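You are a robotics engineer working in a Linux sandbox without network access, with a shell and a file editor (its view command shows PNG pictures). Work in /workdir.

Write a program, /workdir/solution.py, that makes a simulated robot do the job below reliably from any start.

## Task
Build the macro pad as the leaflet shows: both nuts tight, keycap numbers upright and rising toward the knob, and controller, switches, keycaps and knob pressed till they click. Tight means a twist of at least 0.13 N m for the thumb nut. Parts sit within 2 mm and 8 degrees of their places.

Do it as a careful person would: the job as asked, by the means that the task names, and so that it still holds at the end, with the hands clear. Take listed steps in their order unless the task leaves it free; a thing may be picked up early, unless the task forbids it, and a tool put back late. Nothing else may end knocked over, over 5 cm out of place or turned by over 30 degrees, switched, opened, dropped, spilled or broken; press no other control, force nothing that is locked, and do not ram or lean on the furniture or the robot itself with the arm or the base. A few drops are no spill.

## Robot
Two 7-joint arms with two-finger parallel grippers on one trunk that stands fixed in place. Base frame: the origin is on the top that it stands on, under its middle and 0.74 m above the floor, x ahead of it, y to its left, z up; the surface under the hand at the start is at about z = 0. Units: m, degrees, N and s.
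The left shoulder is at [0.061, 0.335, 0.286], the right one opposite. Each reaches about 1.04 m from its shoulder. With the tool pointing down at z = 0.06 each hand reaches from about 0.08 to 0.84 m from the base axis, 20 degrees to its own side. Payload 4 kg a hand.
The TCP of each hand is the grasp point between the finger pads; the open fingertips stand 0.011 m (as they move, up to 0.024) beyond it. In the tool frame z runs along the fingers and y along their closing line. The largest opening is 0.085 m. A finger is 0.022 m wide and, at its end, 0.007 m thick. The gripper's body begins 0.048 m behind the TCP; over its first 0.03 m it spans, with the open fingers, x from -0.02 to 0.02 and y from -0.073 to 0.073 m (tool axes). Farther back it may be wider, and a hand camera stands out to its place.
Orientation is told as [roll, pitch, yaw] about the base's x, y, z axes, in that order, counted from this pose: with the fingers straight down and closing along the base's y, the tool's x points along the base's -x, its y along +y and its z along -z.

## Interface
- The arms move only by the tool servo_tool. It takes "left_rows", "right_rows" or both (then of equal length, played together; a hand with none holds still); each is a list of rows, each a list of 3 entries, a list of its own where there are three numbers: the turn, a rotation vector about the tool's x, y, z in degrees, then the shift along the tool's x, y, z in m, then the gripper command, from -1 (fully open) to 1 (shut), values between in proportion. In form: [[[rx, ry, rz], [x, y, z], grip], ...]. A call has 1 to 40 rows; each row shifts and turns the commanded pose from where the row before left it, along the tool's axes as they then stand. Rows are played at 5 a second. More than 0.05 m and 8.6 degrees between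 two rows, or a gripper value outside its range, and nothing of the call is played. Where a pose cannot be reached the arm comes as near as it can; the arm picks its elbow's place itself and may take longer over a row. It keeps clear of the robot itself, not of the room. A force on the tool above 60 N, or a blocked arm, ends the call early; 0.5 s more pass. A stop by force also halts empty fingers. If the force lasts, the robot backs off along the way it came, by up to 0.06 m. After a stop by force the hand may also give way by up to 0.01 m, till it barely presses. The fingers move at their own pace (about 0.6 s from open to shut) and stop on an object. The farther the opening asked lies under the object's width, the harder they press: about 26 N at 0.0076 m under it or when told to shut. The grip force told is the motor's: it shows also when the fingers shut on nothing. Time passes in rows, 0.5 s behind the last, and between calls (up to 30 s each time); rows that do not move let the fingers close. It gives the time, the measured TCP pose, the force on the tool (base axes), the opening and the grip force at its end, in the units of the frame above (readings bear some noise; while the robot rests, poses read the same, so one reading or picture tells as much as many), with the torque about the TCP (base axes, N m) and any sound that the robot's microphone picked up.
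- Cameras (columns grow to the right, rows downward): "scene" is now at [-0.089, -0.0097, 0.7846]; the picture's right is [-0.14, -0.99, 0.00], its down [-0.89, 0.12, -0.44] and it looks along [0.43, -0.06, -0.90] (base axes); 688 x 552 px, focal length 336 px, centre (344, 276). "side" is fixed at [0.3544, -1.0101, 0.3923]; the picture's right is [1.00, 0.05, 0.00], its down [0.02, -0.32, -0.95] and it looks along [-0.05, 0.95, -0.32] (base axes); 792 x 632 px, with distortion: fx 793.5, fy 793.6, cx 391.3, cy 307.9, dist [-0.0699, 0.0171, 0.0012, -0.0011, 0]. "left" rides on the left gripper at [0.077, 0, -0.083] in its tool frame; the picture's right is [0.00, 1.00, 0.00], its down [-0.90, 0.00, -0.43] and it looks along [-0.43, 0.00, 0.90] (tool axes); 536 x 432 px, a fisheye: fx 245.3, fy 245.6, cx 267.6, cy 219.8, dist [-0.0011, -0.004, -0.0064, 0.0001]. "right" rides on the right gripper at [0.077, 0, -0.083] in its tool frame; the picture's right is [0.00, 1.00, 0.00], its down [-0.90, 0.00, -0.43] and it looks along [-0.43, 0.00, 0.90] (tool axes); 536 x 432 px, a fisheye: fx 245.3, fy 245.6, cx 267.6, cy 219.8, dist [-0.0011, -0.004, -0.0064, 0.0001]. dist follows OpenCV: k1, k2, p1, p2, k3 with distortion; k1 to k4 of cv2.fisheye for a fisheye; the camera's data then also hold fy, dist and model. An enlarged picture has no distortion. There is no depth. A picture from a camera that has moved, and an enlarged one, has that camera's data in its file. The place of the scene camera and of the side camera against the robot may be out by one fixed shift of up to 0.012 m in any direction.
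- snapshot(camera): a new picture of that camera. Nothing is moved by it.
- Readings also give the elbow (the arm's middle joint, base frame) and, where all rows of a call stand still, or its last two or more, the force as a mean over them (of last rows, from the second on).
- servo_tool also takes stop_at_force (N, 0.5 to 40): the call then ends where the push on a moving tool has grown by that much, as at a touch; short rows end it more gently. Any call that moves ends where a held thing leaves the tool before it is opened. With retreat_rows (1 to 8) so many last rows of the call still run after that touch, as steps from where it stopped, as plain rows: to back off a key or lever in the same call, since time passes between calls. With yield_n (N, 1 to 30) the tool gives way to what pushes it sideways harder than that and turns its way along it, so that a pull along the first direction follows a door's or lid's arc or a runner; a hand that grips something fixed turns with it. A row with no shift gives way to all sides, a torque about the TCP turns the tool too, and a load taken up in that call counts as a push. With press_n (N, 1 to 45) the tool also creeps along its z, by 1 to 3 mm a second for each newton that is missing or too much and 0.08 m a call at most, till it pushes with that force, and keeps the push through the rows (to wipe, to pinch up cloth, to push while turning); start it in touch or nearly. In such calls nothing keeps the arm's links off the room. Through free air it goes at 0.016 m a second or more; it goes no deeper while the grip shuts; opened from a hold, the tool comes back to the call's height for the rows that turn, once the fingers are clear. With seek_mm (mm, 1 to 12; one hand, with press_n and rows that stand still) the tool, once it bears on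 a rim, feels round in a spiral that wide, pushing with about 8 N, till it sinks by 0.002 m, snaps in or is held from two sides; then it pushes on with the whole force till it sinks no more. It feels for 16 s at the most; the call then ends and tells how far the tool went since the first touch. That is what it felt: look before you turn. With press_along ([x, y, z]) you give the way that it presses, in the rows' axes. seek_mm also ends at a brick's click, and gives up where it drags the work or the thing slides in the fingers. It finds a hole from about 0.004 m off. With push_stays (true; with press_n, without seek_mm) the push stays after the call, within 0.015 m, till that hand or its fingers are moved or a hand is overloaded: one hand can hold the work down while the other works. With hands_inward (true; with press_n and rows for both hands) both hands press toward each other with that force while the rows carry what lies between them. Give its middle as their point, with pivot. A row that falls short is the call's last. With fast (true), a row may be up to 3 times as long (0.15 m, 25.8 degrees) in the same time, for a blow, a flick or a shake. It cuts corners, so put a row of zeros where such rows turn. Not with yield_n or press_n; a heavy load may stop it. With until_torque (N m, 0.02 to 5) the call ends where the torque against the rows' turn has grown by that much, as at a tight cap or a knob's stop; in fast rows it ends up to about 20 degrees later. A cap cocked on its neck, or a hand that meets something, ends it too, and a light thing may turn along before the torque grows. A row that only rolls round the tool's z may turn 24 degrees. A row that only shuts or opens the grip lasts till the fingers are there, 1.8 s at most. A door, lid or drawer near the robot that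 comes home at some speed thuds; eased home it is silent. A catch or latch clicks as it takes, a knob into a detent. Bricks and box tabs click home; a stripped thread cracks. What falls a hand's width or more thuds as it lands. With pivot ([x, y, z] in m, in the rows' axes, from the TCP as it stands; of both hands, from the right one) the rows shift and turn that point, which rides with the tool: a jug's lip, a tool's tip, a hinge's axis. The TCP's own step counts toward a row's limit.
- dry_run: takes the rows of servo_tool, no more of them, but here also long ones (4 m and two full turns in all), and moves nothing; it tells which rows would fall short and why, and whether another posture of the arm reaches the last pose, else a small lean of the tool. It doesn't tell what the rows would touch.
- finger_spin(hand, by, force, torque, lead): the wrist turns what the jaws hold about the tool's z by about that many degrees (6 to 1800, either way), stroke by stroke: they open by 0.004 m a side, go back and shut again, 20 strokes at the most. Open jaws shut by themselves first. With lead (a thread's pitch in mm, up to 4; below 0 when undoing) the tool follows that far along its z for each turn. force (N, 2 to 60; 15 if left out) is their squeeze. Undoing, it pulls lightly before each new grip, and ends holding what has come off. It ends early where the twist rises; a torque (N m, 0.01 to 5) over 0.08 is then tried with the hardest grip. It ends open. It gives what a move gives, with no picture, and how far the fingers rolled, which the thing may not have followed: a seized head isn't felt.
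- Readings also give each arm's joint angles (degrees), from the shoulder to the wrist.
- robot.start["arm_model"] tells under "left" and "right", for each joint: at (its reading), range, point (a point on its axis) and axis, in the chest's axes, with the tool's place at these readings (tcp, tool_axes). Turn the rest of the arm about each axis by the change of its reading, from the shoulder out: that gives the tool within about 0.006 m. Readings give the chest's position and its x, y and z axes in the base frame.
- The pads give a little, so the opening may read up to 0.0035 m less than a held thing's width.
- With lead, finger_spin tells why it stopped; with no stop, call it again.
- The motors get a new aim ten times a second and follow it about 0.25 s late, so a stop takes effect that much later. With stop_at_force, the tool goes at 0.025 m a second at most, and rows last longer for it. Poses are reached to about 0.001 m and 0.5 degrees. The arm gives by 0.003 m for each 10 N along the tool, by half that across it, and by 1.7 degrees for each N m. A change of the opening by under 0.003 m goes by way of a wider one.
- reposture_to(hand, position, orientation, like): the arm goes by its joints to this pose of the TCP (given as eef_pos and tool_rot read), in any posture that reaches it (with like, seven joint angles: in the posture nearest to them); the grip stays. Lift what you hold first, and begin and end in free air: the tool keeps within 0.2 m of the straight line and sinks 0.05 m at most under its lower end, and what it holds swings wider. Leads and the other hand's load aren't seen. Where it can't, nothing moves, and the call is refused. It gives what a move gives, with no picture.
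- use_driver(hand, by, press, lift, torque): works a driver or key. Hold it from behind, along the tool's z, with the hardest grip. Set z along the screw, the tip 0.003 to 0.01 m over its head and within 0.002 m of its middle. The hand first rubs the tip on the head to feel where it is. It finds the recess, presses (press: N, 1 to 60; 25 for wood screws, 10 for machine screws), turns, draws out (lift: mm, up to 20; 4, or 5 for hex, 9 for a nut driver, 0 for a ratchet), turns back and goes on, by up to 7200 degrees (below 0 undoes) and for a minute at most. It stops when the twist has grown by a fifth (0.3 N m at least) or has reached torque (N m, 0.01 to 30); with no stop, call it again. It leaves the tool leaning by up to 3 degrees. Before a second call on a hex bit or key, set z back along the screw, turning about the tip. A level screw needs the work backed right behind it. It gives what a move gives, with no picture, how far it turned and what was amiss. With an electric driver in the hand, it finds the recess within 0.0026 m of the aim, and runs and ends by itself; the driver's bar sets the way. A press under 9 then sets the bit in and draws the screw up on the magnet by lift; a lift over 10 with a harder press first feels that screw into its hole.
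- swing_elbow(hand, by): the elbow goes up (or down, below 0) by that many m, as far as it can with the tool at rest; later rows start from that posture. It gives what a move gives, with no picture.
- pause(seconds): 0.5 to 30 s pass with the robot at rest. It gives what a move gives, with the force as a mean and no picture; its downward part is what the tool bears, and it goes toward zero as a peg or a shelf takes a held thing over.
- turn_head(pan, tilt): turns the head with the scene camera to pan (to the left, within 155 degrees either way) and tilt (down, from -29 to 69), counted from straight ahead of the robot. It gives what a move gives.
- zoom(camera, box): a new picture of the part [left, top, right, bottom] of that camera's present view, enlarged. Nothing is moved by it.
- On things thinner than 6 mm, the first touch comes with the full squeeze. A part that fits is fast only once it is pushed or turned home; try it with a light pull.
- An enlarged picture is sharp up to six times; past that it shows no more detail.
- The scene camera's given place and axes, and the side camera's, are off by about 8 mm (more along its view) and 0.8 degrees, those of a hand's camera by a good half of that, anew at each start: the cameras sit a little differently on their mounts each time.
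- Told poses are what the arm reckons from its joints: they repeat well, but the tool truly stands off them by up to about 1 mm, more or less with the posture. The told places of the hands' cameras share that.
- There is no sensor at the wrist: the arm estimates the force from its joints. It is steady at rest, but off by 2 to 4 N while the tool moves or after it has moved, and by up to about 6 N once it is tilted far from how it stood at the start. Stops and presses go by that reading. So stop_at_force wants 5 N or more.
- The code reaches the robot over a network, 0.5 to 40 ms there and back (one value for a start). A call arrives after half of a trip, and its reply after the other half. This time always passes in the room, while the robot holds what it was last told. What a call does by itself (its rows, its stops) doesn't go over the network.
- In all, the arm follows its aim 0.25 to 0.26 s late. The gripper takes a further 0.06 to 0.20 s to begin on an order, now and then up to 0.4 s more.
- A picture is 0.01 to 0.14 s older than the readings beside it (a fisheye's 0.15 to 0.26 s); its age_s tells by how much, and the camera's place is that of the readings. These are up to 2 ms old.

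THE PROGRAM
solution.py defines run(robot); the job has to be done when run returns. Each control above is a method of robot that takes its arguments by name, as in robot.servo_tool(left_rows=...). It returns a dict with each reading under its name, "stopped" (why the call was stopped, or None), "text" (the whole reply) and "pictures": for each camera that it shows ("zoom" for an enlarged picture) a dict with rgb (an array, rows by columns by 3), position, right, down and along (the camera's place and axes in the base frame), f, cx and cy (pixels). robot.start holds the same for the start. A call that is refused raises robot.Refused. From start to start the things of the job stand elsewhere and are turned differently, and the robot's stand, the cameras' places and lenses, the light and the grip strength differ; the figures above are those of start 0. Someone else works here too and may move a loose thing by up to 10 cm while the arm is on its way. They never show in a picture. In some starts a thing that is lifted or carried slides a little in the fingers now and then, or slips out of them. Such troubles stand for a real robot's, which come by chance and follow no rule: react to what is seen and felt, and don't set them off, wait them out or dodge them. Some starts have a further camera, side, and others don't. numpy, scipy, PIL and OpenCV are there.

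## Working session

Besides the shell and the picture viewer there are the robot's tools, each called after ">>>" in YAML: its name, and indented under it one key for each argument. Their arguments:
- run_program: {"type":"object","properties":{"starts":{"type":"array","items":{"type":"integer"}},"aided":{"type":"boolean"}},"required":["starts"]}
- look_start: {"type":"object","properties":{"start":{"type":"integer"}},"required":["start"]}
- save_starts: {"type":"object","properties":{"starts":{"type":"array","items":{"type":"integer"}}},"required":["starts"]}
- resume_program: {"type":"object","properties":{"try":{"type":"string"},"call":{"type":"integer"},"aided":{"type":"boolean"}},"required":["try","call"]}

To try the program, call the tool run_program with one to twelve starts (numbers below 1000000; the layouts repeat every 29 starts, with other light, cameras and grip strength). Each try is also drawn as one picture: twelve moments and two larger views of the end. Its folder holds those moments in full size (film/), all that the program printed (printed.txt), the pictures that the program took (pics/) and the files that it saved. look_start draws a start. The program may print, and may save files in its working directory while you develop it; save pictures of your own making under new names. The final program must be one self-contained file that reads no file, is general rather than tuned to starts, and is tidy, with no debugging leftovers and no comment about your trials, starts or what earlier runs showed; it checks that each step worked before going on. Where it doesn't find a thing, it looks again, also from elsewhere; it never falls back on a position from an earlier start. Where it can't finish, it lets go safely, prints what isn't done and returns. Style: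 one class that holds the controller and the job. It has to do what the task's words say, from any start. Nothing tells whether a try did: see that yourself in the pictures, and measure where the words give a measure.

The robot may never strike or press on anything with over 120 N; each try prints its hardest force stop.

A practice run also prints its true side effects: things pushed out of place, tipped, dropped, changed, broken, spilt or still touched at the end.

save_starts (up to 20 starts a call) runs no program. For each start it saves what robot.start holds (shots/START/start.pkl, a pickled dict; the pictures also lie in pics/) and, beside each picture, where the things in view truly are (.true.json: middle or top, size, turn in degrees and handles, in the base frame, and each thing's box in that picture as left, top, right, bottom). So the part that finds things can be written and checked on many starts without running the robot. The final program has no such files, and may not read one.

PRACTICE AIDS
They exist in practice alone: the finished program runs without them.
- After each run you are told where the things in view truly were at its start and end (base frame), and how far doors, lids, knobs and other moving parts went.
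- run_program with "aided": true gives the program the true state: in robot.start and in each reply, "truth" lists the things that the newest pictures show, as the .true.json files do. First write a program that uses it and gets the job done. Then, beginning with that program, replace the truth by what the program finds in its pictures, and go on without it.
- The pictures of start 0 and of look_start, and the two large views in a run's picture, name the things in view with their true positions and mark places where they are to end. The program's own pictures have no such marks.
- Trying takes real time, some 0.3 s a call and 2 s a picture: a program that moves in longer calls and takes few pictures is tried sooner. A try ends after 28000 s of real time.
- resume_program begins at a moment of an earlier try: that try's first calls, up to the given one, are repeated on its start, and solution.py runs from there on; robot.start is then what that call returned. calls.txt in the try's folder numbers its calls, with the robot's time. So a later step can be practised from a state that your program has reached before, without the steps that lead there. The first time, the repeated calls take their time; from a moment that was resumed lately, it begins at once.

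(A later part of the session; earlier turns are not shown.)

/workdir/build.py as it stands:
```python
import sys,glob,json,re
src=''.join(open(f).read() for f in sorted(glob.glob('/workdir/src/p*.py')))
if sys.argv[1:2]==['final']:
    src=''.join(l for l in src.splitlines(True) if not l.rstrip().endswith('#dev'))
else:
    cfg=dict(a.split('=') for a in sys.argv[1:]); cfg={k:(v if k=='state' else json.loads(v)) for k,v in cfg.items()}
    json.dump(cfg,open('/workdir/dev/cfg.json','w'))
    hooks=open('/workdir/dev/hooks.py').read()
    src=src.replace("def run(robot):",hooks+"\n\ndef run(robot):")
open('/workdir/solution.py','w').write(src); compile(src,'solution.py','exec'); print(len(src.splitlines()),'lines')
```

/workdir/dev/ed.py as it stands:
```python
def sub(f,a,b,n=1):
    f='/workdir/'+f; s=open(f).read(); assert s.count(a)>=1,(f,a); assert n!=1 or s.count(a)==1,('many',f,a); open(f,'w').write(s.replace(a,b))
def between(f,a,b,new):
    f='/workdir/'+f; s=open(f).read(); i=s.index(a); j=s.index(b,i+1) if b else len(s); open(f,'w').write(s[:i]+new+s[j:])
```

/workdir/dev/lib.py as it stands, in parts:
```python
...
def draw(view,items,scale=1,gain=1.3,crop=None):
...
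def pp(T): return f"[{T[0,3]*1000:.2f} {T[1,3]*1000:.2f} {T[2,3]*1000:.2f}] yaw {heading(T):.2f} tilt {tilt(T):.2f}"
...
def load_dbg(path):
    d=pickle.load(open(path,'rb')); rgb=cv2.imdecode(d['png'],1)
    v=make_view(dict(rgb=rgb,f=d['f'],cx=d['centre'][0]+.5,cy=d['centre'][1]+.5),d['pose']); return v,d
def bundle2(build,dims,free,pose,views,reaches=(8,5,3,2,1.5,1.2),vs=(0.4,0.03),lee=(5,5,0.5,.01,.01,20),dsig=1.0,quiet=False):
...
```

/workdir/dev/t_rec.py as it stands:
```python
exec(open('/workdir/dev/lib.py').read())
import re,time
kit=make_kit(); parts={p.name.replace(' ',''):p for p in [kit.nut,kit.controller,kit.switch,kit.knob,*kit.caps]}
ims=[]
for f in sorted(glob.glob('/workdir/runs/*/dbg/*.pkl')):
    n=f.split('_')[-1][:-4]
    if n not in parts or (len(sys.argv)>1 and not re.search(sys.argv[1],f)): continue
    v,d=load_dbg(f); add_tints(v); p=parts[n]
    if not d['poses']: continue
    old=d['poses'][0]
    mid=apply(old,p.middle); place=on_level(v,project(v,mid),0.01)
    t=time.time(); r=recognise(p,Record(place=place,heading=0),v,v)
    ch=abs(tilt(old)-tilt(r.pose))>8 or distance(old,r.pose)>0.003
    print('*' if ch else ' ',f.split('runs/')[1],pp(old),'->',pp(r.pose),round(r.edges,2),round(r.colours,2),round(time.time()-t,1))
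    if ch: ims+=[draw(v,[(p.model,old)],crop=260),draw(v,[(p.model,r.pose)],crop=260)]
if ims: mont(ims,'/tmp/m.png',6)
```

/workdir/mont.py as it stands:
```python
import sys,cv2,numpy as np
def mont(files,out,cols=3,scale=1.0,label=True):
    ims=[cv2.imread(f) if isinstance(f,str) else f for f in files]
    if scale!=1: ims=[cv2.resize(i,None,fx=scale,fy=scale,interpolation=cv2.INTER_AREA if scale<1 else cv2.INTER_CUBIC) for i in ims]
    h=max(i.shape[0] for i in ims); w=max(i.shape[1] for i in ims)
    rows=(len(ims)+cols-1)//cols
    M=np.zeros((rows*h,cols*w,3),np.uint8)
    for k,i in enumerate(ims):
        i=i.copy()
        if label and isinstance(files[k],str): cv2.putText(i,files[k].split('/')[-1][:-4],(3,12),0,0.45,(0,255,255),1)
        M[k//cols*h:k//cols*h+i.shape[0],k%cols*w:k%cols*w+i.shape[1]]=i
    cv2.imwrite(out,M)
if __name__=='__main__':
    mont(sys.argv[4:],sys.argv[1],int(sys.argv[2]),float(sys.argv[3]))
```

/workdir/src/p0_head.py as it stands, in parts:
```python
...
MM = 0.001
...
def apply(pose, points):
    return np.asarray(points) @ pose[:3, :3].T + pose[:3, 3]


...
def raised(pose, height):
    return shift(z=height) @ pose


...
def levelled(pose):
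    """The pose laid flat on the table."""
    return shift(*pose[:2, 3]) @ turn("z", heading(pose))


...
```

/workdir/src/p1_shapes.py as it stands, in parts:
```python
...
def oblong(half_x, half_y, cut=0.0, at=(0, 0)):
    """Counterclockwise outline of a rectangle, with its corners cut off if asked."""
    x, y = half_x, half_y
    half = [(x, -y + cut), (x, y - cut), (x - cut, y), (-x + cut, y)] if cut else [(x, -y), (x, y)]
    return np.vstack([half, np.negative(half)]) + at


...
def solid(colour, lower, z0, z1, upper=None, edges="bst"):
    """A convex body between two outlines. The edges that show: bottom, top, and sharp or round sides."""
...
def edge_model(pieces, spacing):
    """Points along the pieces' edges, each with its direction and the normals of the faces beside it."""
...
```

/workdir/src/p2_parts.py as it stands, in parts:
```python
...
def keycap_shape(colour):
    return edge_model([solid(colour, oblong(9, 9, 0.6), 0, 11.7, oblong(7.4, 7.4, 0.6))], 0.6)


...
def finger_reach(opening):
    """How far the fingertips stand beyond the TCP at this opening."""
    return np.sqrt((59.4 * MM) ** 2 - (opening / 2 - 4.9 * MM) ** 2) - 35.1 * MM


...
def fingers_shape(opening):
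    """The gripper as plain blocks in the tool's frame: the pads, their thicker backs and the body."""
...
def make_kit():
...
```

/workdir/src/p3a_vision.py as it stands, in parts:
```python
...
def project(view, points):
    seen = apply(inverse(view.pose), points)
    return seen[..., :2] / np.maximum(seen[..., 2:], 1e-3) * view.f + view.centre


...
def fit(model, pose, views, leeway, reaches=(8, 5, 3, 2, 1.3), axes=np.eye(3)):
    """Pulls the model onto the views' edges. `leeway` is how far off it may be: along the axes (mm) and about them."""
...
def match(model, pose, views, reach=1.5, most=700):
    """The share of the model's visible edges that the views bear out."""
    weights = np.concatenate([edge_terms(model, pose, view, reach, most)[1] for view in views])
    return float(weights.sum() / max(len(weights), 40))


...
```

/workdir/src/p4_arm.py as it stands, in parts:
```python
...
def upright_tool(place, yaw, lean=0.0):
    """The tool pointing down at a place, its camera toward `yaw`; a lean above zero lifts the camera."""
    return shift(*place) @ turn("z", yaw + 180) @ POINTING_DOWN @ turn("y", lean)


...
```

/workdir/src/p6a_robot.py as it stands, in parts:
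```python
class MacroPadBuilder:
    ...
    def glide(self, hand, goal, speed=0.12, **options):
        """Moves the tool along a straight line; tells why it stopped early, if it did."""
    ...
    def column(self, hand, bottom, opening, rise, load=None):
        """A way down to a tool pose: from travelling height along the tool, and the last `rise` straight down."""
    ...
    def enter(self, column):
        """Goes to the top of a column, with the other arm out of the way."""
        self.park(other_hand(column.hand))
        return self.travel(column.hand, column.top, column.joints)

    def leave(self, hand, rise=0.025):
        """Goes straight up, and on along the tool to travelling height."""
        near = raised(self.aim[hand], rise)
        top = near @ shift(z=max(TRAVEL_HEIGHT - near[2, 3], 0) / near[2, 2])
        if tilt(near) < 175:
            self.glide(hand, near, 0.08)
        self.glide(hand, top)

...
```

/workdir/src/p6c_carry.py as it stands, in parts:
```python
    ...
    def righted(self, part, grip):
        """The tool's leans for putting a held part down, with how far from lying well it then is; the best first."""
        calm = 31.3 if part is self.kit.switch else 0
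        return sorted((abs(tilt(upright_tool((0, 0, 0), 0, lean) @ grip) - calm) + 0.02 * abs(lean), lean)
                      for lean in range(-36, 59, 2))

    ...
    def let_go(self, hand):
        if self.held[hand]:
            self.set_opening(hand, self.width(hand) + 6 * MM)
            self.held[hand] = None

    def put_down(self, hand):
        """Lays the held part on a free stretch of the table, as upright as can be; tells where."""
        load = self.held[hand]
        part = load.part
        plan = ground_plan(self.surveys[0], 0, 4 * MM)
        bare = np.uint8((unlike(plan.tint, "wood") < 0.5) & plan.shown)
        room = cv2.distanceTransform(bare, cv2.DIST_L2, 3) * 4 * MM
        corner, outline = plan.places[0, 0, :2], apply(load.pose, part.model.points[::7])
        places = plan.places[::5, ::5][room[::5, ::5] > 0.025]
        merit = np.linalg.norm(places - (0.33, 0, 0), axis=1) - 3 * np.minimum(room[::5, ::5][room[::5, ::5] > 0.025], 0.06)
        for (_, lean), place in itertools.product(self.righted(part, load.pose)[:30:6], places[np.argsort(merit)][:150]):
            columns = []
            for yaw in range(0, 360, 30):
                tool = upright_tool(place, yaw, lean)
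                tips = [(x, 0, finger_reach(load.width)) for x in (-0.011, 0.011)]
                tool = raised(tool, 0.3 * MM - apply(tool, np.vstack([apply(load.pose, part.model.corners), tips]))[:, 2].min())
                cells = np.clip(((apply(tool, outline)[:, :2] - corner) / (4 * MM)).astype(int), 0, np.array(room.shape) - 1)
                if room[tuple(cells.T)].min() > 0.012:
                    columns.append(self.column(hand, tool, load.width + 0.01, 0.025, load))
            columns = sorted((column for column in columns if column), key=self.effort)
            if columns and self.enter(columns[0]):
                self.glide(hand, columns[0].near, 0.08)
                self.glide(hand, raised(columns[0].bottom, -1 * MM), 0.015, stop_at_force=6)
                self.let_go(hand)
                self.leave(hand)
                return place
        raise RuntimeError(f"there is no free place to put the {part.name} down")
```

View /tmp/m.png

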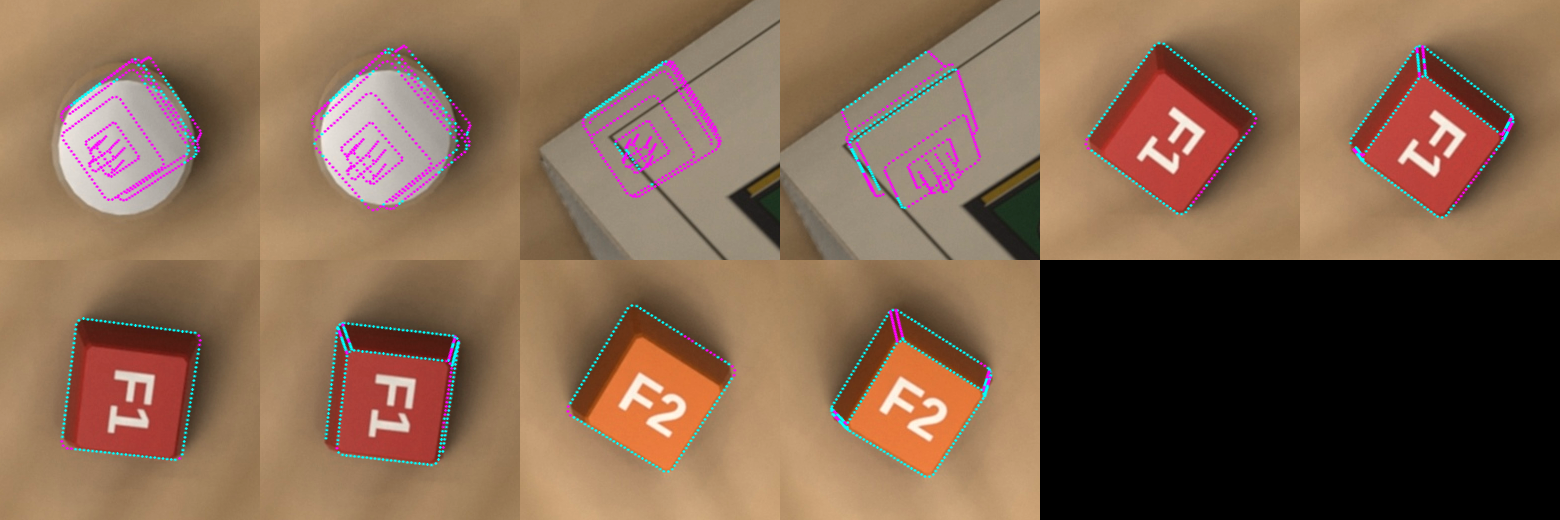

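```bash
cd /workdir; cat > /tmp/t.py <<'EOF'
exec(open('/workdir/dev/lib.py').read())
def build(d): return edge_model([solid('red', oblong(d['b'], d['b'], d['c']), 0, d['h'], oblong(d['t'], d['t'], d['c']),edges='brt')], 0.6)
for fs in (['830_keycapF1','835_keycapF1','839_close','844_keycapF1','848_close'],['869_keycapF1','873_close'],['905_keycapF2','909_close'],['954_keycapF2','958_close']):
    vs=[load_dbg(f'runs/019_start2/dbg/{f}.pkl') for f in fs]
    pose=levelled(vs[0][1]['poses'][0])
    p,d,m,s=bundle2(build,dict(b=9,t=7.4,h=11.7,c=0.6),['b','t','h','c'],pose,[v for v,_ in vs],reaches=(20,12,8,5,3,2,1.5),vs=(1.5,0.05),lee=(5,5,1,.01,.01,20))
EOF
python3 /tmp/t.py
```

```text
pose [326.05 -302.51 -0.01] yaw 23.23 tilt 0.00 scores [0.59 0.59 0.66 0.63 0.59]
b=9.11(0.06)  t=7.09(0.05)  h=11.76(0.14)  c=-0.24(0.04) wobble mm [0.86  0.471 0.843]
pose [448.39 -85.16 -0.08] yaw 31.20 tilt 0.00 scores [0.63 0.63]
b=9.14(0.09)  t=7.12(0.06)  h=11.74(0.19)  c=-0.12(0.05) wobble mm [0.071 0.032 0.574]
pose [384.63 -304.56 0.06] yaw 6.26 tilt 0.00 scores [0.56 0.57]
b=8.42(0.11)  t=7.46(0.07)  h=12.31(0.26)  c=0.39(0.24) wobble mm [0.563 0.522 0.613]
pose [444.07 -77.39 -0.06] yaw 28.91 tilt 0.00 scores [0.48 0.68]
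b=8.59(0.09)  t=7.45(0.07)  h=12.17(0.23)  c=0.55(0.24) wobble mm [0.093 0.131 0.558]
```

```bash
cd /workdir; cat > /tmp/t.py <<'EOF'
exec(open('/workdir/dev/lib.py').read())
kit=make_kit(); ims=[]
for f in ['830_keycapF1','873_close','905_keycapF2','958_close']:
    v,d=load_dbg(f'runs/019_start2/dbg/{f}.pkl')
    ims.append(draw(v,[],scale=2,gain=1.8)); c=(project(v,apply(d['poses'][0],[0,0,.006]))*2).astype(int)
    ims[-1]=ims[-1][max(c[1]-280,0):c[1]+280,c[0]-280:c[0]+280]
mont(ims,'/tmp/m.png',2)
EOF
python3 /tmp/t.py
```

```text
(no output)
```

View /tmp/m.png

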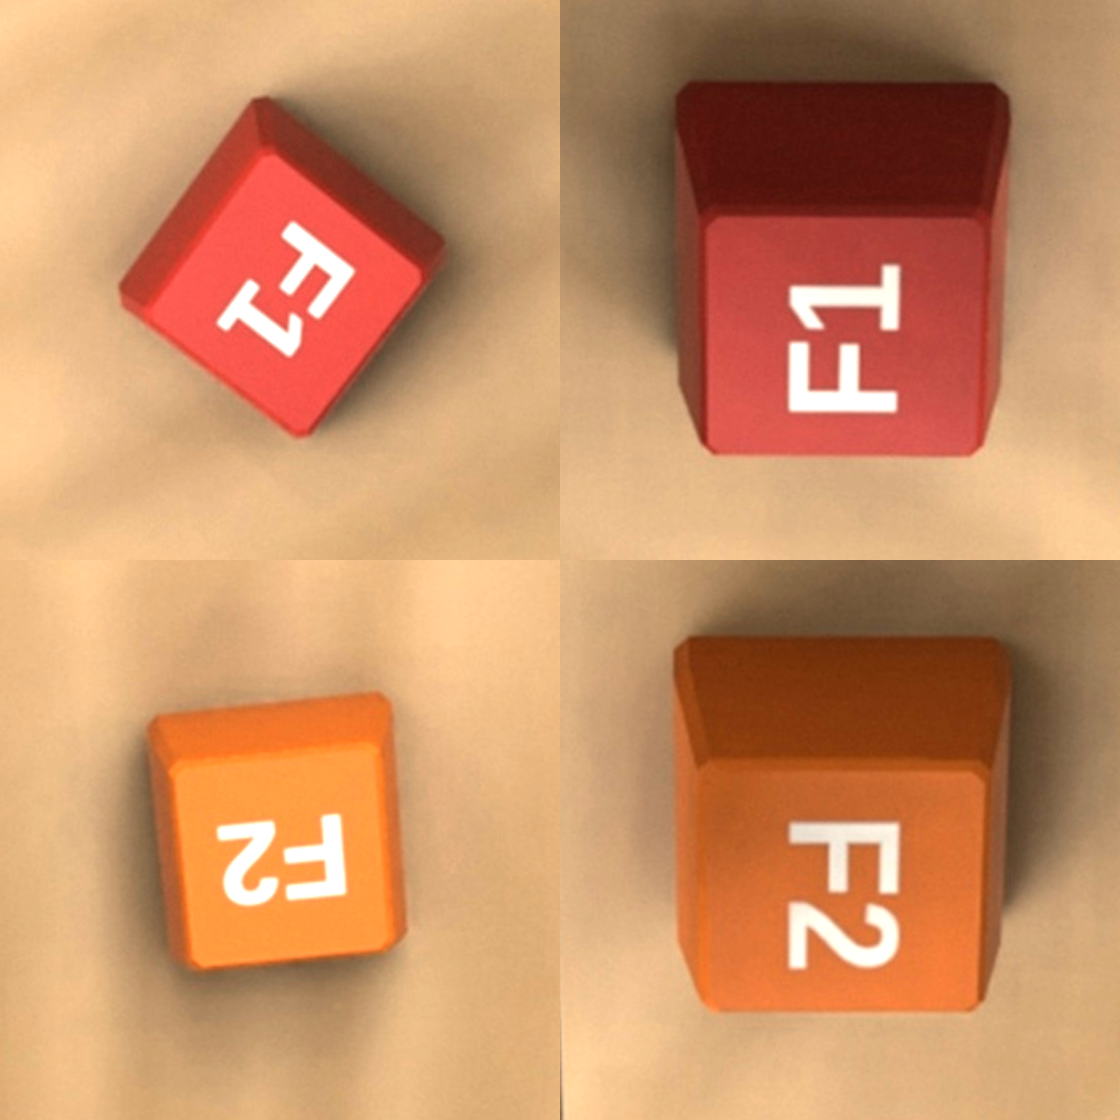

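```bash
cd /workdir; cat > /tmp/t.py <<'EOF'
exec(open('/workdir/dev/lib.py').read())
def build(d): return edge_model([solid('red', oblong(d['b'], d['b'], 0.7), 0, d['h']-0.6, oblong(d['t1'], d['t1'], 0.7),edges='br'),solid('red', oblong(d['t1'], d['t1'], 0.7), d['h']-0.6,d['h'], oblong(d['t'], d['t'], 0.5),edges='t')], 0.6)
ims=[]
for fs in (['830_keycapF1','835_keycapF1','839_close','844_keycapF1','848_close'],['869_keycapF1','873_close'],['905_keycapF2','909_close'],['954_keycapF2','958_close']):
    vs=[load_dbg(f'runs/019_start2/dbg/{f}.pkl') for f in fs]
    pose=levelled(vs[0][1]['poses'][0])
    p,d,m,s=bundle2(build,dict(b=9,t=7.05,t1=7.55,h=12),['b','t','h','t1'],pose,[v for v,_ in vs],reaches=(20,12,8,5,3,2,1.5),vs=(1.5,0.05),lee=(5,5,1,.01,.01,20))
    ims+=[draw(v,[(m,p)],crop=380) for v,_ in (vs[0],vs[-1])]
mont(ims,'/tmp/m.png',4)
EOF
python3 /tmp/t.py
```

```text
pose [326.07 -302.37 0.09] yaw 23.28 tilt 0.00 scores [0.77 0.79 0.8  0.82 0.71]
b=9.09(0.06)  t=7.05(0.05)  h=11.67(0.14)  t1=7.53(0.08) wobble mm [0.648 0.503 0.597]
pose [448.36 -85.14 -0.08] yaw 31.50 tilt 0.00 scores [0.82 0.76]
b=9.15(0.08)  t=7.11(0.06)  h=11.73(0.19)  t1=7.49(0.09) wobble mm [0.117 0.023 0.655]
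pose [384.79 -304.61 0.05] yaw 6.23 tilt 0.00 scores [0.58 0.48]
b=8.49(0.15)  t=7.57(0.07)  h=12.17(0.35)  t1=7.64(0.23) wobble mm [0.524 0.57  0.654]
pose [444.09 -77.40 -0.07] yaw 28.90 tilt 0.00 scores [0.48 0.68]
b=8.62(0.09)  t=7.44(0.07)  h=12.14(0.23)  t1=7.48(0.13) wobble mm [0.089 0.135 0.564]
```

View /tmp/m.png

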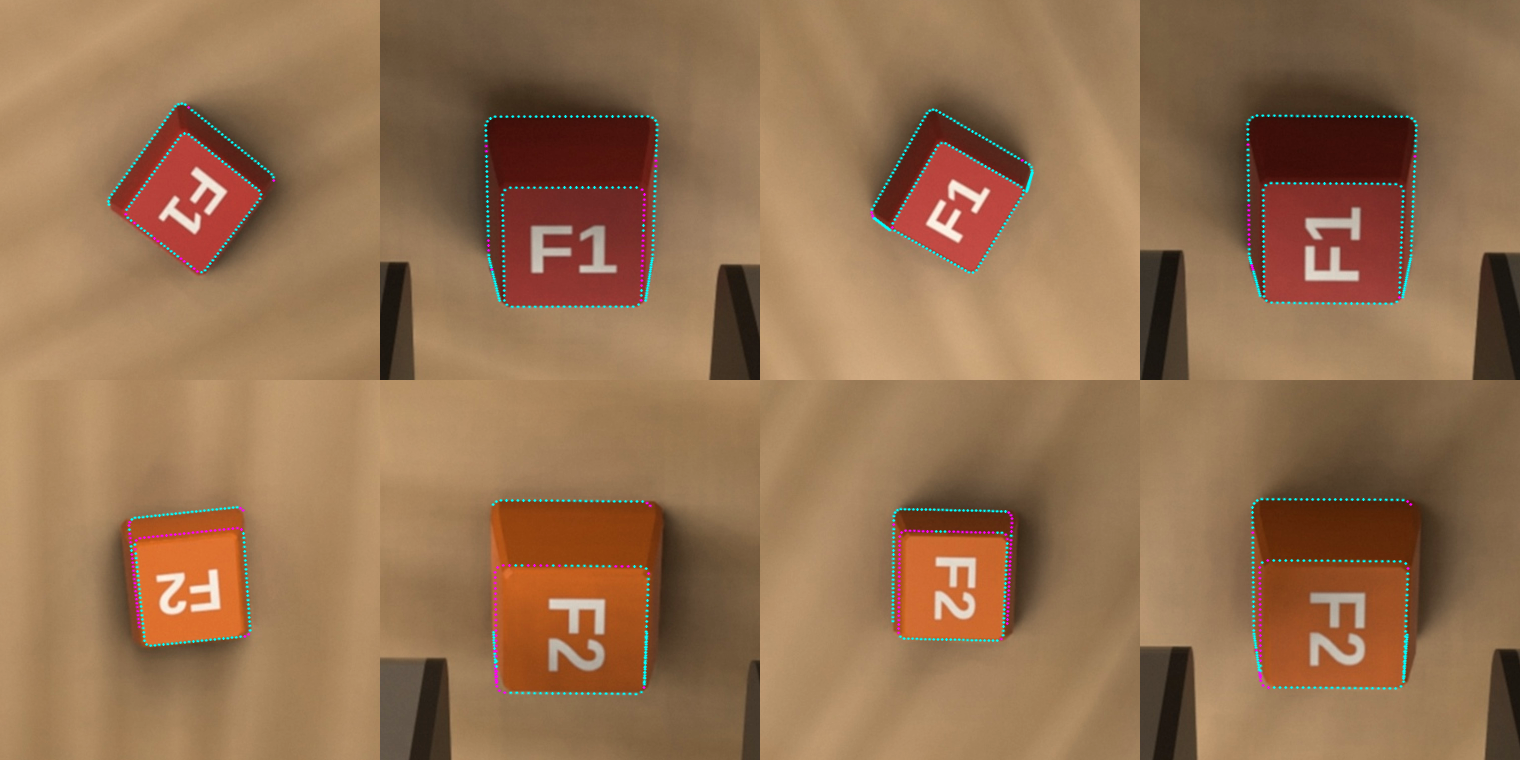

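```bash
cd /workdir; cat > /tmp/e1.py <<'EOF'
exec(open('dev/ed.py').read())
sub('src/p2_parts.py','''    return edge_model([solid(colour, oblong(9, 9, 0.6), 0, 11.7, oblong(7.4, 7.4, 0.6))], 0.6)''','''    return edge_model([solid(colour, oblong(9.1, 9.1, 0.7), 0, 11.1, oblong(7.5, 7.5, 0.7), edges="br"),
                       solid(colour, oblong(7.5, 7.5, 0.7), 11.1, 11.7, oblong(7.07, 7.07, 0.5), edges="t")], 0.6)''')
EOF
python3 /tmp/e1.py; python3 dev/t_rec.py '01[6-9]_start.*keycap' | cut -c1-170; cat > /tmp/t.py <<'EOF'
exec(open('/workdir/dev/lib.py').read())
kit=make_kit(); m=kit.caps[0].model
for f in ['873_close','880_held','883_held','887_held','892_held','909_close','916_held','919_held','923_held','958_close','965_held','968_held','972_held','976_held']:
    v,d=load_dbg(f'runs/019_start2/dbg/{f}.pkl'); v.covers=[(fingers_shape(d['width_r']),d['covers'][0])]
    p0=d['poses'][0]; p=fit(m,p0,[v],(1.2,1,1,2.5,4,2),(12,8,5,3,2,1.3))
    print(f,pp(p0),pp(p),round(match(m,p,[v]),2))
EOF
python3 /tmp/t.py
```

```text
* 016_start2/dbg/833_keycapF1.pkl [326.53 -302.44 -2.17] yaw 23.10 tilt 1.93 -> [326.36 -302.42 1.24] yaw 23.23 tilt 0.78 0.76 0.59 0.5
* 016_start2/dbg/840_keycapF1.pkl [326.45 -302.29 -1.83] yaw 23.02 tilt 1.96 -> [326.30 -302.26 1.18] yaw 23.27 tilt 0.83 0.81 0.58 0.5
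* 016_start2/dbg/847_keycapF1.pkl [326.65 -302.32 -2.54] yaw 22.81 tilt 1.87 -> [326.43 -302.25 0.88] yaw 23.27 tilt 0.75 0.82 0.58 0.5
  016_start2/dbg/890_keycapF2.pkl [385.11 -304.83 0.05] yaw 5.96 tilt 2.05 -> [385.23 -304.91 -0.06] yaw 6.22 tilt 0.26 0.74 0.54 0.6
* 016_start2/dbg/931_keycapF3.pkl [193.59 -358.24 -2.48] yaw 66.17 tilt 1.47 -> [193.41 -358.56 2.13] yaw 66.48 tilt 2.33 0.63 0.53 0.6
  016_start2/dbg/940_keycapF3.pkl [193.35 -357.92 -0.53] yaw 66.38 tilt 0.74 -> [193.22 -358.04 2.21] yaw 66.61 tilt 2.39 0.64 0.5 0.6
  016_start2/dbg/949_keycapF3.pkl [193.61 -358.01 -0.81] yaw 66.29 tilt 0.79 -> [193.51 -358.17 2.14] yaw 66.41 tilt 2.28 0.63 0.51 0.6
* 016_start2/dbg/958_keycapF3.pkl [193.57 -357.94 -1.06] yaw 66.26 tilt 0.69 -> [193.36 -358.10 2.37] yaw 66.51 tilt 2.58 0.65 0.49 0.6
  016_start2/dbg/967_keycapF3.pkl [193.57 -358.26 -0.75] yaw 66.26 tilt 0.79 -> [193.50 -358.36 1.58] yaw 66.41 tilt 2.11 0.64 0.51 0.6
* 016_start2/dbg/976_keycapF3.pkl [193.54 -358.07 -0.75] yaw 66.22 tilt 0.72 -> [193.43 -358.23 2.33] yaw 66.47 tilt 2.30 0.65 0.5 0.6
  016_start2/dbg/985_keycapF3.pkl [193.51 -358.16 -0.35] yaw 66.35 tilt 0.75 -> [193.42 -358.24 1.88] yaw 66.44 tilt 2.21 0.64 0.51 0.6
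  016_start2/dbg/994_keycapF3.pkl [193.65 -357.96 -0.33] yaw 66.25 tilt 0.75 -> [193.56 -358.06 1.93] yaw 66.36 tilt 2.17 0.63 0.51 0.6
* 019_start2/dbg/830_keycapF1.pkl [326.54 -302.52 -2.16] yaw 23.07 tilt 1.92 -> [326.36 -302.50 1.41] yaw 23.24 tilt 0.85 0.75 0.59 0.5
* 019_start2/dbg/835_keycapF1.pkl [325.53 -301.99 7.39] yaw 23.09 tilt 174.96 -> [326.43 -302.42 0.94] yaw 23.28 tilt 0.76 0.81 0.57 0.5
* 019_start2/dbg/844_keycapF1.pkl [325.56 -301.47 8.34] yaw 21.96 tilt 169.90 -> [326.21 -302.41 0.21] yaw 23.28 tilt 0.38 0.83 0.57 0.5
* 019_start2/dbg/869_keycapF1.pkl [448.50 -85.31 -2.06] yaw 31.31 tilt 2.51 -> [448.47 -84.88 1.43] yaw 31.36 tilt 0.20 0.81 0.58 0.6
  019_start2/dbg/905_keycapF2.pkl [384.86 -303.22 -1.11] yaw 6.53 tilt 0.80 -> [384.91 -303.42 1.21] yaw 6.23 tilt 2.11 0.71 0.51 0.6
* 019_start2/dbg/945_keycapF2.pkl [444.22 -75.84 8.51] yaw 29.31 tilt 176.73 -> [443.84 -77.05 1.35] yaw 28.99 tilt 0.29 0.74 0.56 0.6
  019_start2/dbg/954_keycapF2.pkl [444.64 -77.44 -1.48] yaw 28.89 tilt 2.07 -> [444.57 -77.35 0.63] yaw 29.07 tilt 0.48 0.76 0.56 0.7
873_close [448.15 -84.98 -1.54] yaw 30.98 tilt 3.18 [448.42 -85.06 -0.41] yaw 31.57 tilt 0.15 0.77
880_held [446.65 -84.86 73.54] yaw 31.10 tilt 3.88 [446.79 -84.53 74.65] yaw 30.82 tilt 2.59 0.81
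883_held [256.77 21.27 73.56] yaw -87.71 tilt 2.42 [256.88 21.16 74.32] yaw -87.55 tilt 2.73 0.81
887_held [258.42 20.41 44.36] yaw -87.16 tilt 0.61 [258.51 20.43 44.98] yaw -86.87 tilt 2.61 0.85
892_held [257.63 22.83 32.50] yaw -87.25 tilt 0.34 [257.34 22.55 33.44] yaw -86.52 tilt 2.95 0.88
909_close [385.61 -304.63 -0.26] yaw 6.07 tilt 0.80 [385.56 -304.59 0.60] yaw 6.31 tilt 3.61 0.72
916_held [384.34 -304.37 72.84] yaw 5.16 tilt 4.41 [384.57 -304.11 73.07] yaw 6.00 tilt 0.96 0.81
919_held [260.32 6.49 72.95] yaw -85.90 tilt 1.21 [260.33 6.36 73.39] yaw -86.24 tilt 3.46 0.89
923_held [262.03 3.40 44.00] yaw -88.09 tilt 1.17 [262.36 3.10 44.15] yaw -87.27 tilt 3.12 0.9
958_close [444.26 -76.80 1.24] yaw -60.78 tilt 1.81 [444.55 -77.31 0.39] yaw -60.75 tilt 0.63 0.7
965_held [444.62 -78.27 71.70] yaw -60.79 tilt 4.16 [444.94 -78.34 72.00] yaw -60.29 tilt 1.09 0.87
968_held [260.17 2.25 70.87] yaw -86.43 tilt 0.46 [260.20 2.13 71.36] yaw -86.73 tilt 3.07 0.89
972_held [261.64 2.02 44.70] yaw -87.12 tilt 0.29 [261.68 2.10 45.41] yaw -87.22 tilt 3.16 0.88
976_held [261.78 2.26 32.68] yaw -87.68 tilt 1.79 [261.77 2.37 33.56] yaw -87.27 tilt 3.07 0.76
```

```bash
cd /workdir; cat > /tmp/e1.py <<'EOF'
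exec(open('dev/ed.py').read())
sub('src/p2_parts.py','oblong(9.1, 9.1, 0.7)','oblong(9.07, 9.07, 0.7)')
sub('src/p2_parts.py','oblong(7.07, 7.07, 0.5)','oblong(7.04, 7.04, 0.5)')
between('src/p6c_carry.py',"        for (_, lean), place in itertools.product(self.righted","        raise RuntimeError(f\"there is no free place",'''        failures = 0
        for (_, lean), place in itertools.product(self.righted(part, load.pose)[:30:6], places[np.argsort(merit)][:150]):
            columns = []
            for yaw in range(0, 360, 30):
                tool = upright_tool(place, yaw, lean)
                tips = [(x, 0, finger_reach(load.width)) for x in (-0.011, 0.011)]
                tool = raised(tool, 0.3 * MM - apply(tool, np.vstack([apply(load.pose, part.model.corners), tips]))[:, 2].min())
                cells = np.clip(((apply(tool, outline)[:, :2] - corner) / (4 * MM)).astype(int), 0, np.array(room.shape) - 1)
                if room[tuple(cells.T)].min() > 0.012:
                    columns.append(self.column(hand, tool, load.width + 0.01, 0.025, load))
            columns = sorted((column for column in columns if column), key=self.effort)
            if columns and self.enter(columns[0]):
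                self.glide(hand, columns[0].near, 0.08)
                self.glide(hand, raised(columns[0].bottom, -1 * MM), 0.015, stop_at_force=6)
                self.let_go(hand)
                self.leave(hand)
                return place
            failures += bool(columns)
            if failures > 5:
                break
''')
EOF
python3 /tmp/e1.py; python3 build.py state=/workdir/runs/019_start2/state_985.pkl
```

```text
1763 lines
```

>>> resume_program:
  try: "019_start2"
  call: 985

```text
start 2: the program ran to its end; ended at 1911 s after 771 calls; force stops 0; side effects: none; picture: runs/022_start2/film.png
truly, at the start (base frame, m): macro pad base middle [0.269, -0.031, 0.017], turned -89.0 degrees; circuit board middle [0.39, 0.079, 0.023], turned -90.0 degrees; switch plate middle [0.353, -0.165, 0.014], turned -90.0 degrees; thumb nut middle [0.38, -0.402, 0.006], turned 149.0 degrees; thumb nut middle [0.094, -0.075, 0.006], turned -163.0 degrees; blue controller middle [0.203, 0.372, 0.006], turned -133.0 degrees; key switch middle [0.131, -0.124, 0.008], turned -101.0 degrees; key switch middle [0.2, 0.103, 0.008], turned 51.0 degrees; key switch middle [0.352, 0.229, 0.008], turned 49.0 degrees; key switch middle [0.162, 0.139, 0.008], turned 2.0 degrees; key switch middle [0.169, -0.035, 0.008], turned 113.0 degrees; key switch middle [0.199, 0.051, 0.008], turned 45.0 degrees; red keycap middle [0.326, -0.303, 0.006], turned -67.0 degrees; orange keycap middle [0.385, -0.305, 0.006], turned 6.0 degrees; yellow keycap middle [0.193, -0.358, 0.006], turned -113.0 degrees; green keycap middle [0.463, -0.342, 0.006], turned -71.0 degrees
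truly, at the end (base frame, m): macro pad base middle [0.266, -0.026, 0.017], turned -87.0 degrees; circuit board middle [0.266, -0.026, 0.029], turned -87.0 degrees; switch plate middle [0.266, -0.026, 0.022], turned -87.0 degrees; thumb nut middle [0.274, -0.102, 0.03], turned -177.0 degrees; thumb nut middle [0.267, 0.05, 0.03], turned -153.0 degrees; blue controller middle [0.261, 0.086, 0.026], turned -87.0 degrees; key switch middle [0.273, -0.035, 0.026], turned 92.0 degrees; key switch middle [0.27, -0.056, 0.028], turned 93.0 degrees; key switch middle [0.266, -0.074, 0.026], turned -87.0 degrees; key switch middle [0.258, 0.021, 0.026], turned -87.0 degrees; key switch middle [0.263, 0.002, 0.026], turned -87.0 degrees; key switch middle [0.269, -0.017, 0.026], turned -86.0 degrees; red keycap middle [0.258, 0.021, 0.037], turned -87.0 degrees; orange keycap middle [0.263, 0.002, 0.037], turned -87.0 degrees; yellow keycap middle [0.269, -0.017, 0.037], turned -87.0 degrees; green keycap middle [0.273, -0.035, 0.037], turned -87.0 degrees
Cannot go on: the keycap F5 would not go into its place.
Not fitted: keycap F5, keycap F6, knob.
```

```bash
cd /workdir; cat > lg.sh <<'EOF'
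#!/bin/bash
# lg.sh run [from] [to] : filtered log
awk -v a=${2:-0} -v b=${3:-99999} '{c=substr($1,2)+0; if(c>=a&&c<=b) print}' /workdir/runs/$1/log.txt | grep -v -E "${EX:-rivals| roll }" | sed -E 's/ r[0-9]+ / /; s/ [0-9]+_([a-zA-Z])/ \1/' | cut -c1-${W:-170}
EOF
chmod +x lg.sh; ./lg.sh 022_start2 | grep -v -E ' (held|pad|close|shut|legend) ' | head -75; grep -n -E "=====|TEXT|press|set in| off " runs/019_start2/log.txt | head -32 | cut -c1-150
```

```text
c985 t0 ===== 13 keycap F3
c990 t1230 keycapF3 0.709 0.658 0.671 [193.3 -358.8 3.1] yaw 66.6 tilt 2.4
c990 t1230 grasp left (90 -113.404 -2) 0.002 0.660 0.199 0.872 0.016 [75 73 -31 19 30 92 28]
c996 t1239 down None [0.12 0.04 -0.91] (1.500 -0.700 2.000)
c1001 t1243 seating 0.180 0.002 0.052 [60 31 0 109 1 43 27] 177.783
c1013 t1256 set in None [0.38 0.42 1.74] (1.900 0.300 0.700)
c1015 t1257 off [0.64 0.16 1.71] 0.284 0.369
c1022 t1267 TEXT servo_tool (heard: snap)
c1022 t1267 press 18 -0.712 (0.500 0.800 12.000)
c1024 t1269 ===== 14 keycap F4
c1032 t1280 keycapF4 0.827 0.526 0.585 [462.5 -341.3 0.9] yaw 19.0 tilt 0.5
c1032 t1280 grasp right (90 108.989 0) -0.002 0.660 0.147 0.322 0.021 [-2 29 -0 112 0 39 111]
c1038 t1287 down None [0.23 -0.05 0.33] (2.400 1.000 -0.200)
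c1043 t1291 seating 0.143 0.002 0.053 [54 26 -0 119 0 36 38] 179.451
c1054 t1303 set in None [-0.26 0.23 1.62] (1.700 -1.000 -0.100)
c1056 t1304 off [-0.63 -0.14 1.16] 0.399 0.226
c1063 t1315 TEXT servo_tool (heard: snap)
c1063 t1315 press 18 -0.374 (-1.400 -1.400 12.200)
c1065 t1317 ===== 15 keycap F5
c1070 t1326 keycapF5 0.794 0.625 0.625 [199.1 -173.0 0.6] yaw 16.4 tilt 0.6
c1070 t1326 grasp left (90 -73.558 0) 0.002 0.660 0.151 0.365 0.021 [75 41 0 87 -0 52 -1]
c1076 t1336 down None [0.17 -0.55 -0.66] (1.000 -0.100 1.400)
c1081 t1340 seating 0.055 0.002 0.052 [61 33 0 104 -0 43 26] 179.665
c1091 t1349 set in None [-0.39 0.32 3.91] (0.600 1.300 4.800)
c1093 t1350 off [-0.14 0.49 3.45] 0.214 0.257
c1094 t1351 seating 0.010 0.002 0.053 [61 33 0 105 -1 43 27] 179.323
c1100 t1356 set in None [-0.08 0.13 3.59] (0.400 1.700 5.700)
c1102 t1357 off [-0.15 0.08 3.55] 0.288 0.309
c1103 t1358 seating 0.010 0.002 0.053 [61 33 0 105 -1 42 27] 179.230
c1109 t1363 set in None [-0.27 0.52 3.61] (0.900 0.700 6.300)
c1111 t1364 off [-0.26 0.07 3.50] 0.290 0.350
c1112 t1365 seating 0.010 0.002 0.053 [61 32 0 105 -1 42 26] 179.481
c1118 t1370 set in stopped in row 3 (left [0.02 0.58 4.10] (1.200 0.100 1.600)
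c1120 t1371 off [0.22 0.02 3.78] 0.020 0.249
c1121 t1372 seating 0.010 0.002 0.053 [61 33 0 105 -1 43 27] 179.426
c1130 t1380 set in stopped in row 3 (left [0.03 0.46 4.08] (0.200 0.900 2.100)
c1132 t1381 off [0.16 0.83 4.10] 0.084 0.307
c1133 t1382 seating 0.010 0.002 0.053 [61 33 0 105 -1 42 27] 179.278
c1142 t1389 set in stopped in row 3 (left [0.35 0.43 4.19] (0.300 0.900 1.400)
c1144 t1390 off [0.20 0.04 4.22] 0.437 0.220
c1155 t1401 keycapF5 0.771 0.612 0.586 [339.4 12.6 1.4] yaw 30.3 tilt 2.2
c1155 t1401 grasp left (90 -59.704 -2) 0.002 0.660 0.196 0.245 0.022 [49 32 0 105 1 44 10]
c1164 t1410 down None [-0.03 0.02 -0.04] (1.200 0.100 0.800)
c1169 t1415 seating 0.033 0.002 0.053 [61 33 0 104 -0 44 26] 179.272
c1178 t1422 set in None [0.55 0.65 3.74] (1.200 2.000 5.600)
c1180 t1423 off [0.43 0.84 3.90] 0.348 0.019
c1181 t1424 seating 0.010 0.002 0.053 [61 33 0 104 -0 44 26] 179.377
c1190 t1432 set in None [0.64 0.09 4.09] (0.300 2.100 5.500)
c1192 t1433 off [0.28 -0.03 4.05] 0.168 0.051
c1193 t1434 seating 0.011 0.002 0.053 [61 33 0 104 -0 44 26] 179.376
c1199 t1439 set in None [0.56 0.01 3.98] (1.000 1.200 5.200)
c1201 t1440 off [0.74 0.48 3.93] 0.109 0.006
c1202 t1441 seating 0.011 0.002 0.053 [61 33 0 104 -0 44 26] 179.428
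c1211 t1448 set in None [0.52 0.41 4.07] (0.600 2.400 5.500)
c1213 t1449 off [0.57 0.59 3.77] 0.350 0.024
c1214 t1450 seating 0.011 0.002 0.053 [61 33 0 104 -0 44 26] 179.452
c1221 t1456 set in None [0.19 0.48 3.95] (0.700 2.200 5.300)
c1223 t1457 off [0.42 0.16 3.83] 0.470 0.147
c1224 t1458 seating 0.009 0.002 0.053 [61 33 0 104 0 43 26] 179.609
c1231 t1464 set in stopped in row 3 (left [0.30 0.29 3.97] (0.200 0.900 1.900)
c1233 t1465 off [0.40 -0.05 4.02] 0.169 0.073
c1244 t1476 keycapF5 0.836 0.631 0.587 [339.2 11.8 0.1] yaw 29.8 tilt 0.2
c1244 t1476 grasp left (90 -60.172 0) 0.002 0.660 0.146 0.188 0.021 [49 31 0 108 0 41 11]
c1250 t1484 down None [-0.16 -0.25 -0.01] (0.000 0.400 0.200)
c1255 t1488 seating 0.033 0.002 0.053 [61 33 0 104 -0 44 26] 179.164
c1264 t1495 set in None [0.33 0.43 3.77] (0.400 0.600 4.600)
c1266 t1496 off [0.11 0.60 3.69] 0.166 0.022
c1267 t1497 seating 0.011 0.002 0.053 [61 33 0 104 -1 44 26] 179.327
c1273 t1502 set in None [0.44 0.52 3.72] (1.200 3.000 5.800)
c1275 t1503 off [0.62 0.47 3.87] 0.114 0.124
c1276 t1504 seating 0.011 0.002 0.053 [61 33 0 104 -0 44 26] 179.473
c1284 t1511 set in stopped in row 3 (left [0.05 0.29 4.01] (0.900 -0.100 0.600)
c1286 t1512 off [-0.02 0.05 3.85] 0.508 0.102
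c1287 t1513 seating 0.009 0.002 0.053 [61 33 0 104 -0 44 26] 179.454
c1294 t1519 set in None [0.14 0.35 3.75] (0.700 0.300 4.400)
1:c678 t0 r0 ===== 8 switch
615:c734 t1012 r375 set in None [0.19 -0.19 2.22] (1.000 -0.100 0.400)
617:c736 t1013 r378 off [-0.69 0.13 2.38] 1.209 0.091
618:c741 t1019 r384 TEXT servo_tool (heard: snap)
619:c741 t1019 r384 press 18 -0.763 (-1.600 1.600 12.900)
620:c743 t1021 r386 ===== 9 switch
632:c769 t1046 r420 set in None [-0.06 0.17 3.60] (-0.300 0.200 1.300)
634:c771 t1047 r423 off [-0.46 -0.09 3.72] 0.434 0.064
635:c779 t1055 r432 TEXT servo_tool (heard: snap)
636:c779 t1055 r432 press 18 0.415 (-1.200 1.700 13.600)
637:c781 t1056 r434 ===== 10 switch
649:c813 t1097 r488 set in None [0.10 0.14 4.80] (-0.200 -0.600 0.800)
651:c815 t1098 r492 off [0.12 -0.09 4.70] 0.818 0.975
652:c823 t1106 r502 TEXT servo_tool (heard: snap)
653:c823 t1106 r502 press 18 -0.708 (-0.700 3.100 11.900)
654:c825 t1107 r504 ===== 11 keycap F1
697:c890 t1214 r657 set in None [-0.42 0.29 1.90] (1.600 0.000 -0.300)
699:c892 t1215 r661 off [-0.24 0.22 1.60] 0.402 0.124
700:c899 t1222 r672 TEXT servo_tool (heard: snap)
701:c899 t1222 r672 press 18 -0.299 (0.200 -2.400 11.300)
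702:c901 t1224 r674 ===== 12 keycap F2
715:c928 t1259 r733 set in None [0.22 -0.16 1.57] (2.100 -0.500 1.000)
717:c930 t1260 r738 off [4.03 0.28 -1.27] 53.833 1.755
748:c974 t1318 r828 set in None [0.23 -0.15 1.65] (0.500 0.500 1.500)
750:c976 t1319 r832 off [0.00 0.00 1.63] 1.885 0.577
751:c983 t1330 r846 TEXT servo_tool (heard: snap)
752:c983 t1330 r846 press 18 -0.450 (0.500 -1.700 11.300)
753:c985 t1332 r849 ===== 13 keycap F3
```

```bash
cd /workdir; ls runs/022_start2/dbg/*.jpg | head -32 | xargs -n1 basename | tr '\n' ' '; A=runs/019_start2/dbg; B=runs/022_start2/dbg; python3 mont.py /tmp/m.png 3 0.9 $A/771_held.jpg $A/808_pad.jpg $A/815_held.jpg $B/1050_pad.jpg $B/1088_pad.jpg $B/1093_held.jpg 2>&1 | tail -1; sed -n '770,782p' runs/019_start2/calls.txt | cut -c1-200; grep -n -i -E "pop|snap|click" runs/022_start2/*.txt | cut -c1-150 | head -20
```

```text
1001_held.jpg 1004_held.jpg 1008_held.jpg 1008_pad.jpg 1015_held.jpg 1032_keycapF4.jpg 1036_close.jpg 1043_held.jpg 1046_held.jpg 1050_held.jpg 1050_pad.jpg 1056_held.jpg 1070_keycapF5.jpg 1074_close.jpg 1081_held.jpg 1084_held.jpg 1088_held.jpg 1088_pad.jpg 1093_held.jpg 1098_held.jpg 1098_pad.jpg 1102_held.jpg 1107_held.jpg 1107_pad.jpg 1111_held.jpg 1116_held.jpg 1116_pad.jpg 1120_held.jpg 1125_held.jpg 1125_pad.jpg 1132_held.jpg 1137_held.jpg 770 1047.3 s pause
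771 1047.3 s zoom
772 1048.4 s servo_tool
773 1049.6 s servo_tool
774 1050.6 s servo_tool
775 1051.5 s servo_tool
776 1052.2 s servo_tool
777 1052.9 s servo_tool
778 1053.6 s servo_tool
779 1054.9 s servo_tool
780 1055.8 s servo_tool
781 1056.5 s servo_tool
782 1059.5 s reposture_to
runs/022_start2/calls.txt:11:11 17.4 s snapshot
runs/022_start2/log.txt:17:c1022 t1267 r76 TEXT servo_tool (heard: snap)
runs/022_start2/log.txt:35:c1063 t1315 r153 TEXT servo_tool (heard: snap)
```

View /tmp/m.png

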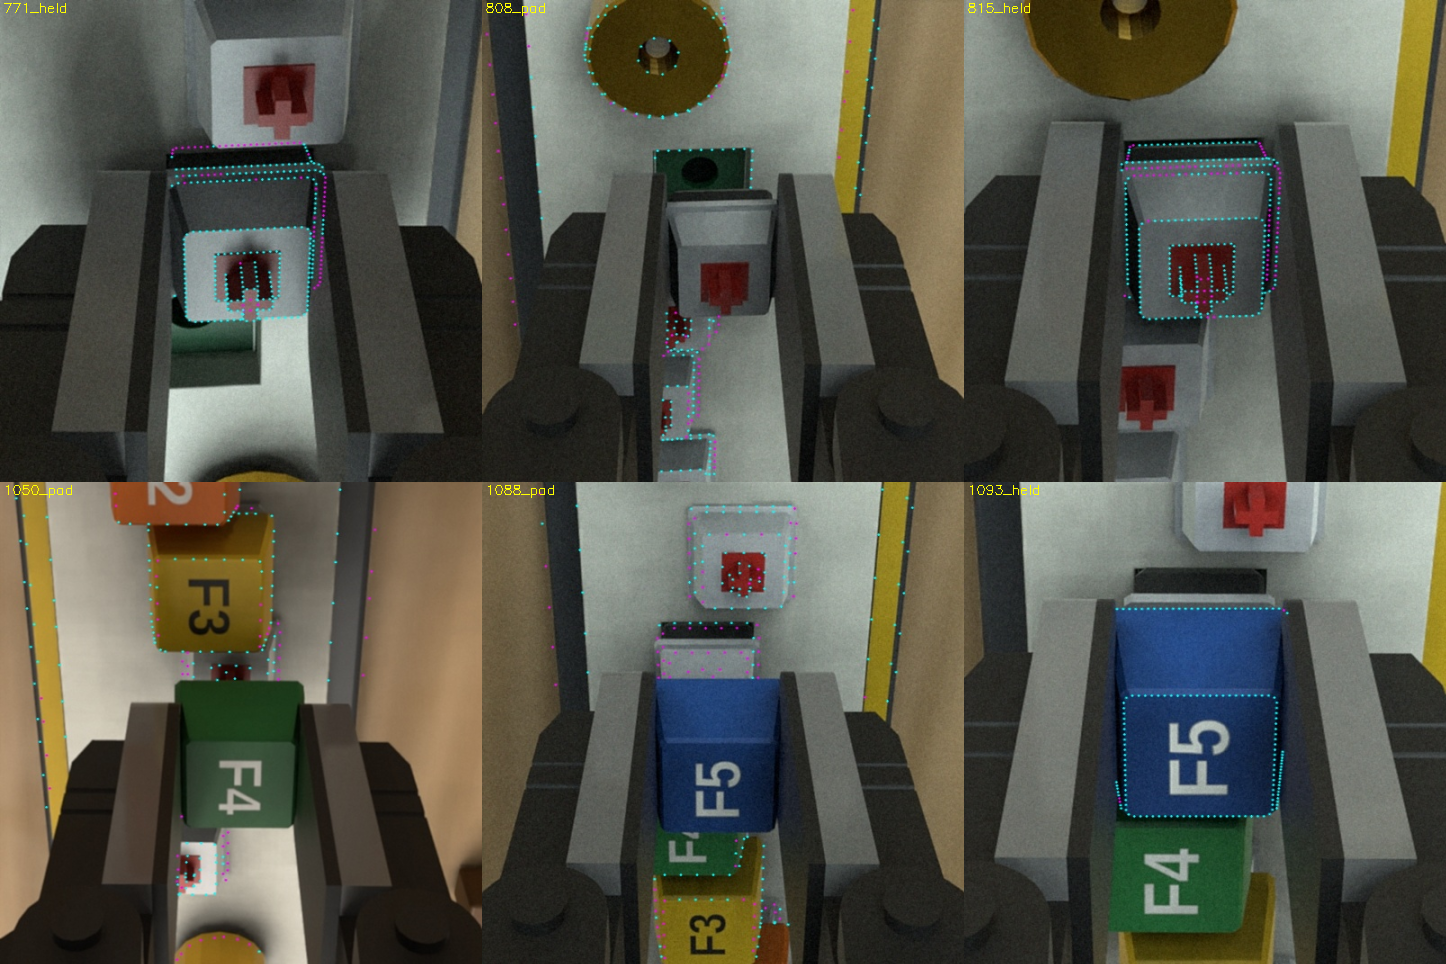

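```bash
cd /workdir; ls runs/019_start2 runs/019_start2/film | head -40 | tr '\n' ' '; grep -E "^c(76[0-9]|77[0-9]|780) " runs/019_start2/log.txt | cut -c1-170; A=runs/019_start2/dbg; python3 mont.py /tmp/m.png 3 0.9 $A/767_pad.jpg $A/887_pad.jpg $A/972_pad.jpg $A/804_held.jpg $A/883_held.jpg $A/968_held.jpg
```

```text
runs/019_start2: calls.txt dbg film film.png log.txt pics printed.txt solution.py state_678.pkl state_743.pkl state_781.pkl state_825.pkl state_901.pkl state_985.pkl  runs/019_start2/film: 00_810s.png 01_863s.png 02_911s.png 03_973s.png 04_1027s.png 05_1085s.png 06_1207s.png 07_1274s.png 08_1344s.png 09_1345s.png 10_1416s.png 11_1471s.png c763 t1041 r411 763_held 0.736 [1.16 -0.28 0.39] [-1.70 0.18 -0.54] 0.015
c767 t1044 r416 767_held 0.723 [-0.38 -0.06 -0.30] [-0.08 0.16 -0.15] 0.015
c767 t1044 r416 767_pad 0.649 [0.20 -0.24 -1.07] [265.4 -27.1 -0.8] yaw -87.4 tilt 0.3
c769 t1046 r420 set in None [-0.06 0.17 3.60] (-0.300 0.200 1.300)
c771 t1047 r423 771_held 0.700 [0.30 -0.04 0.03] [0.16 -0.24 0.10] 0.015
c771 t1047 r423 off [-0.46 -0.09 3.72] 0.434 0.064
c779 t1055 r432 TEXT servo_tool (heard: snap)
c779 t1055 r432 press 18 0.415 (-1.200 1.700 13.600)
```

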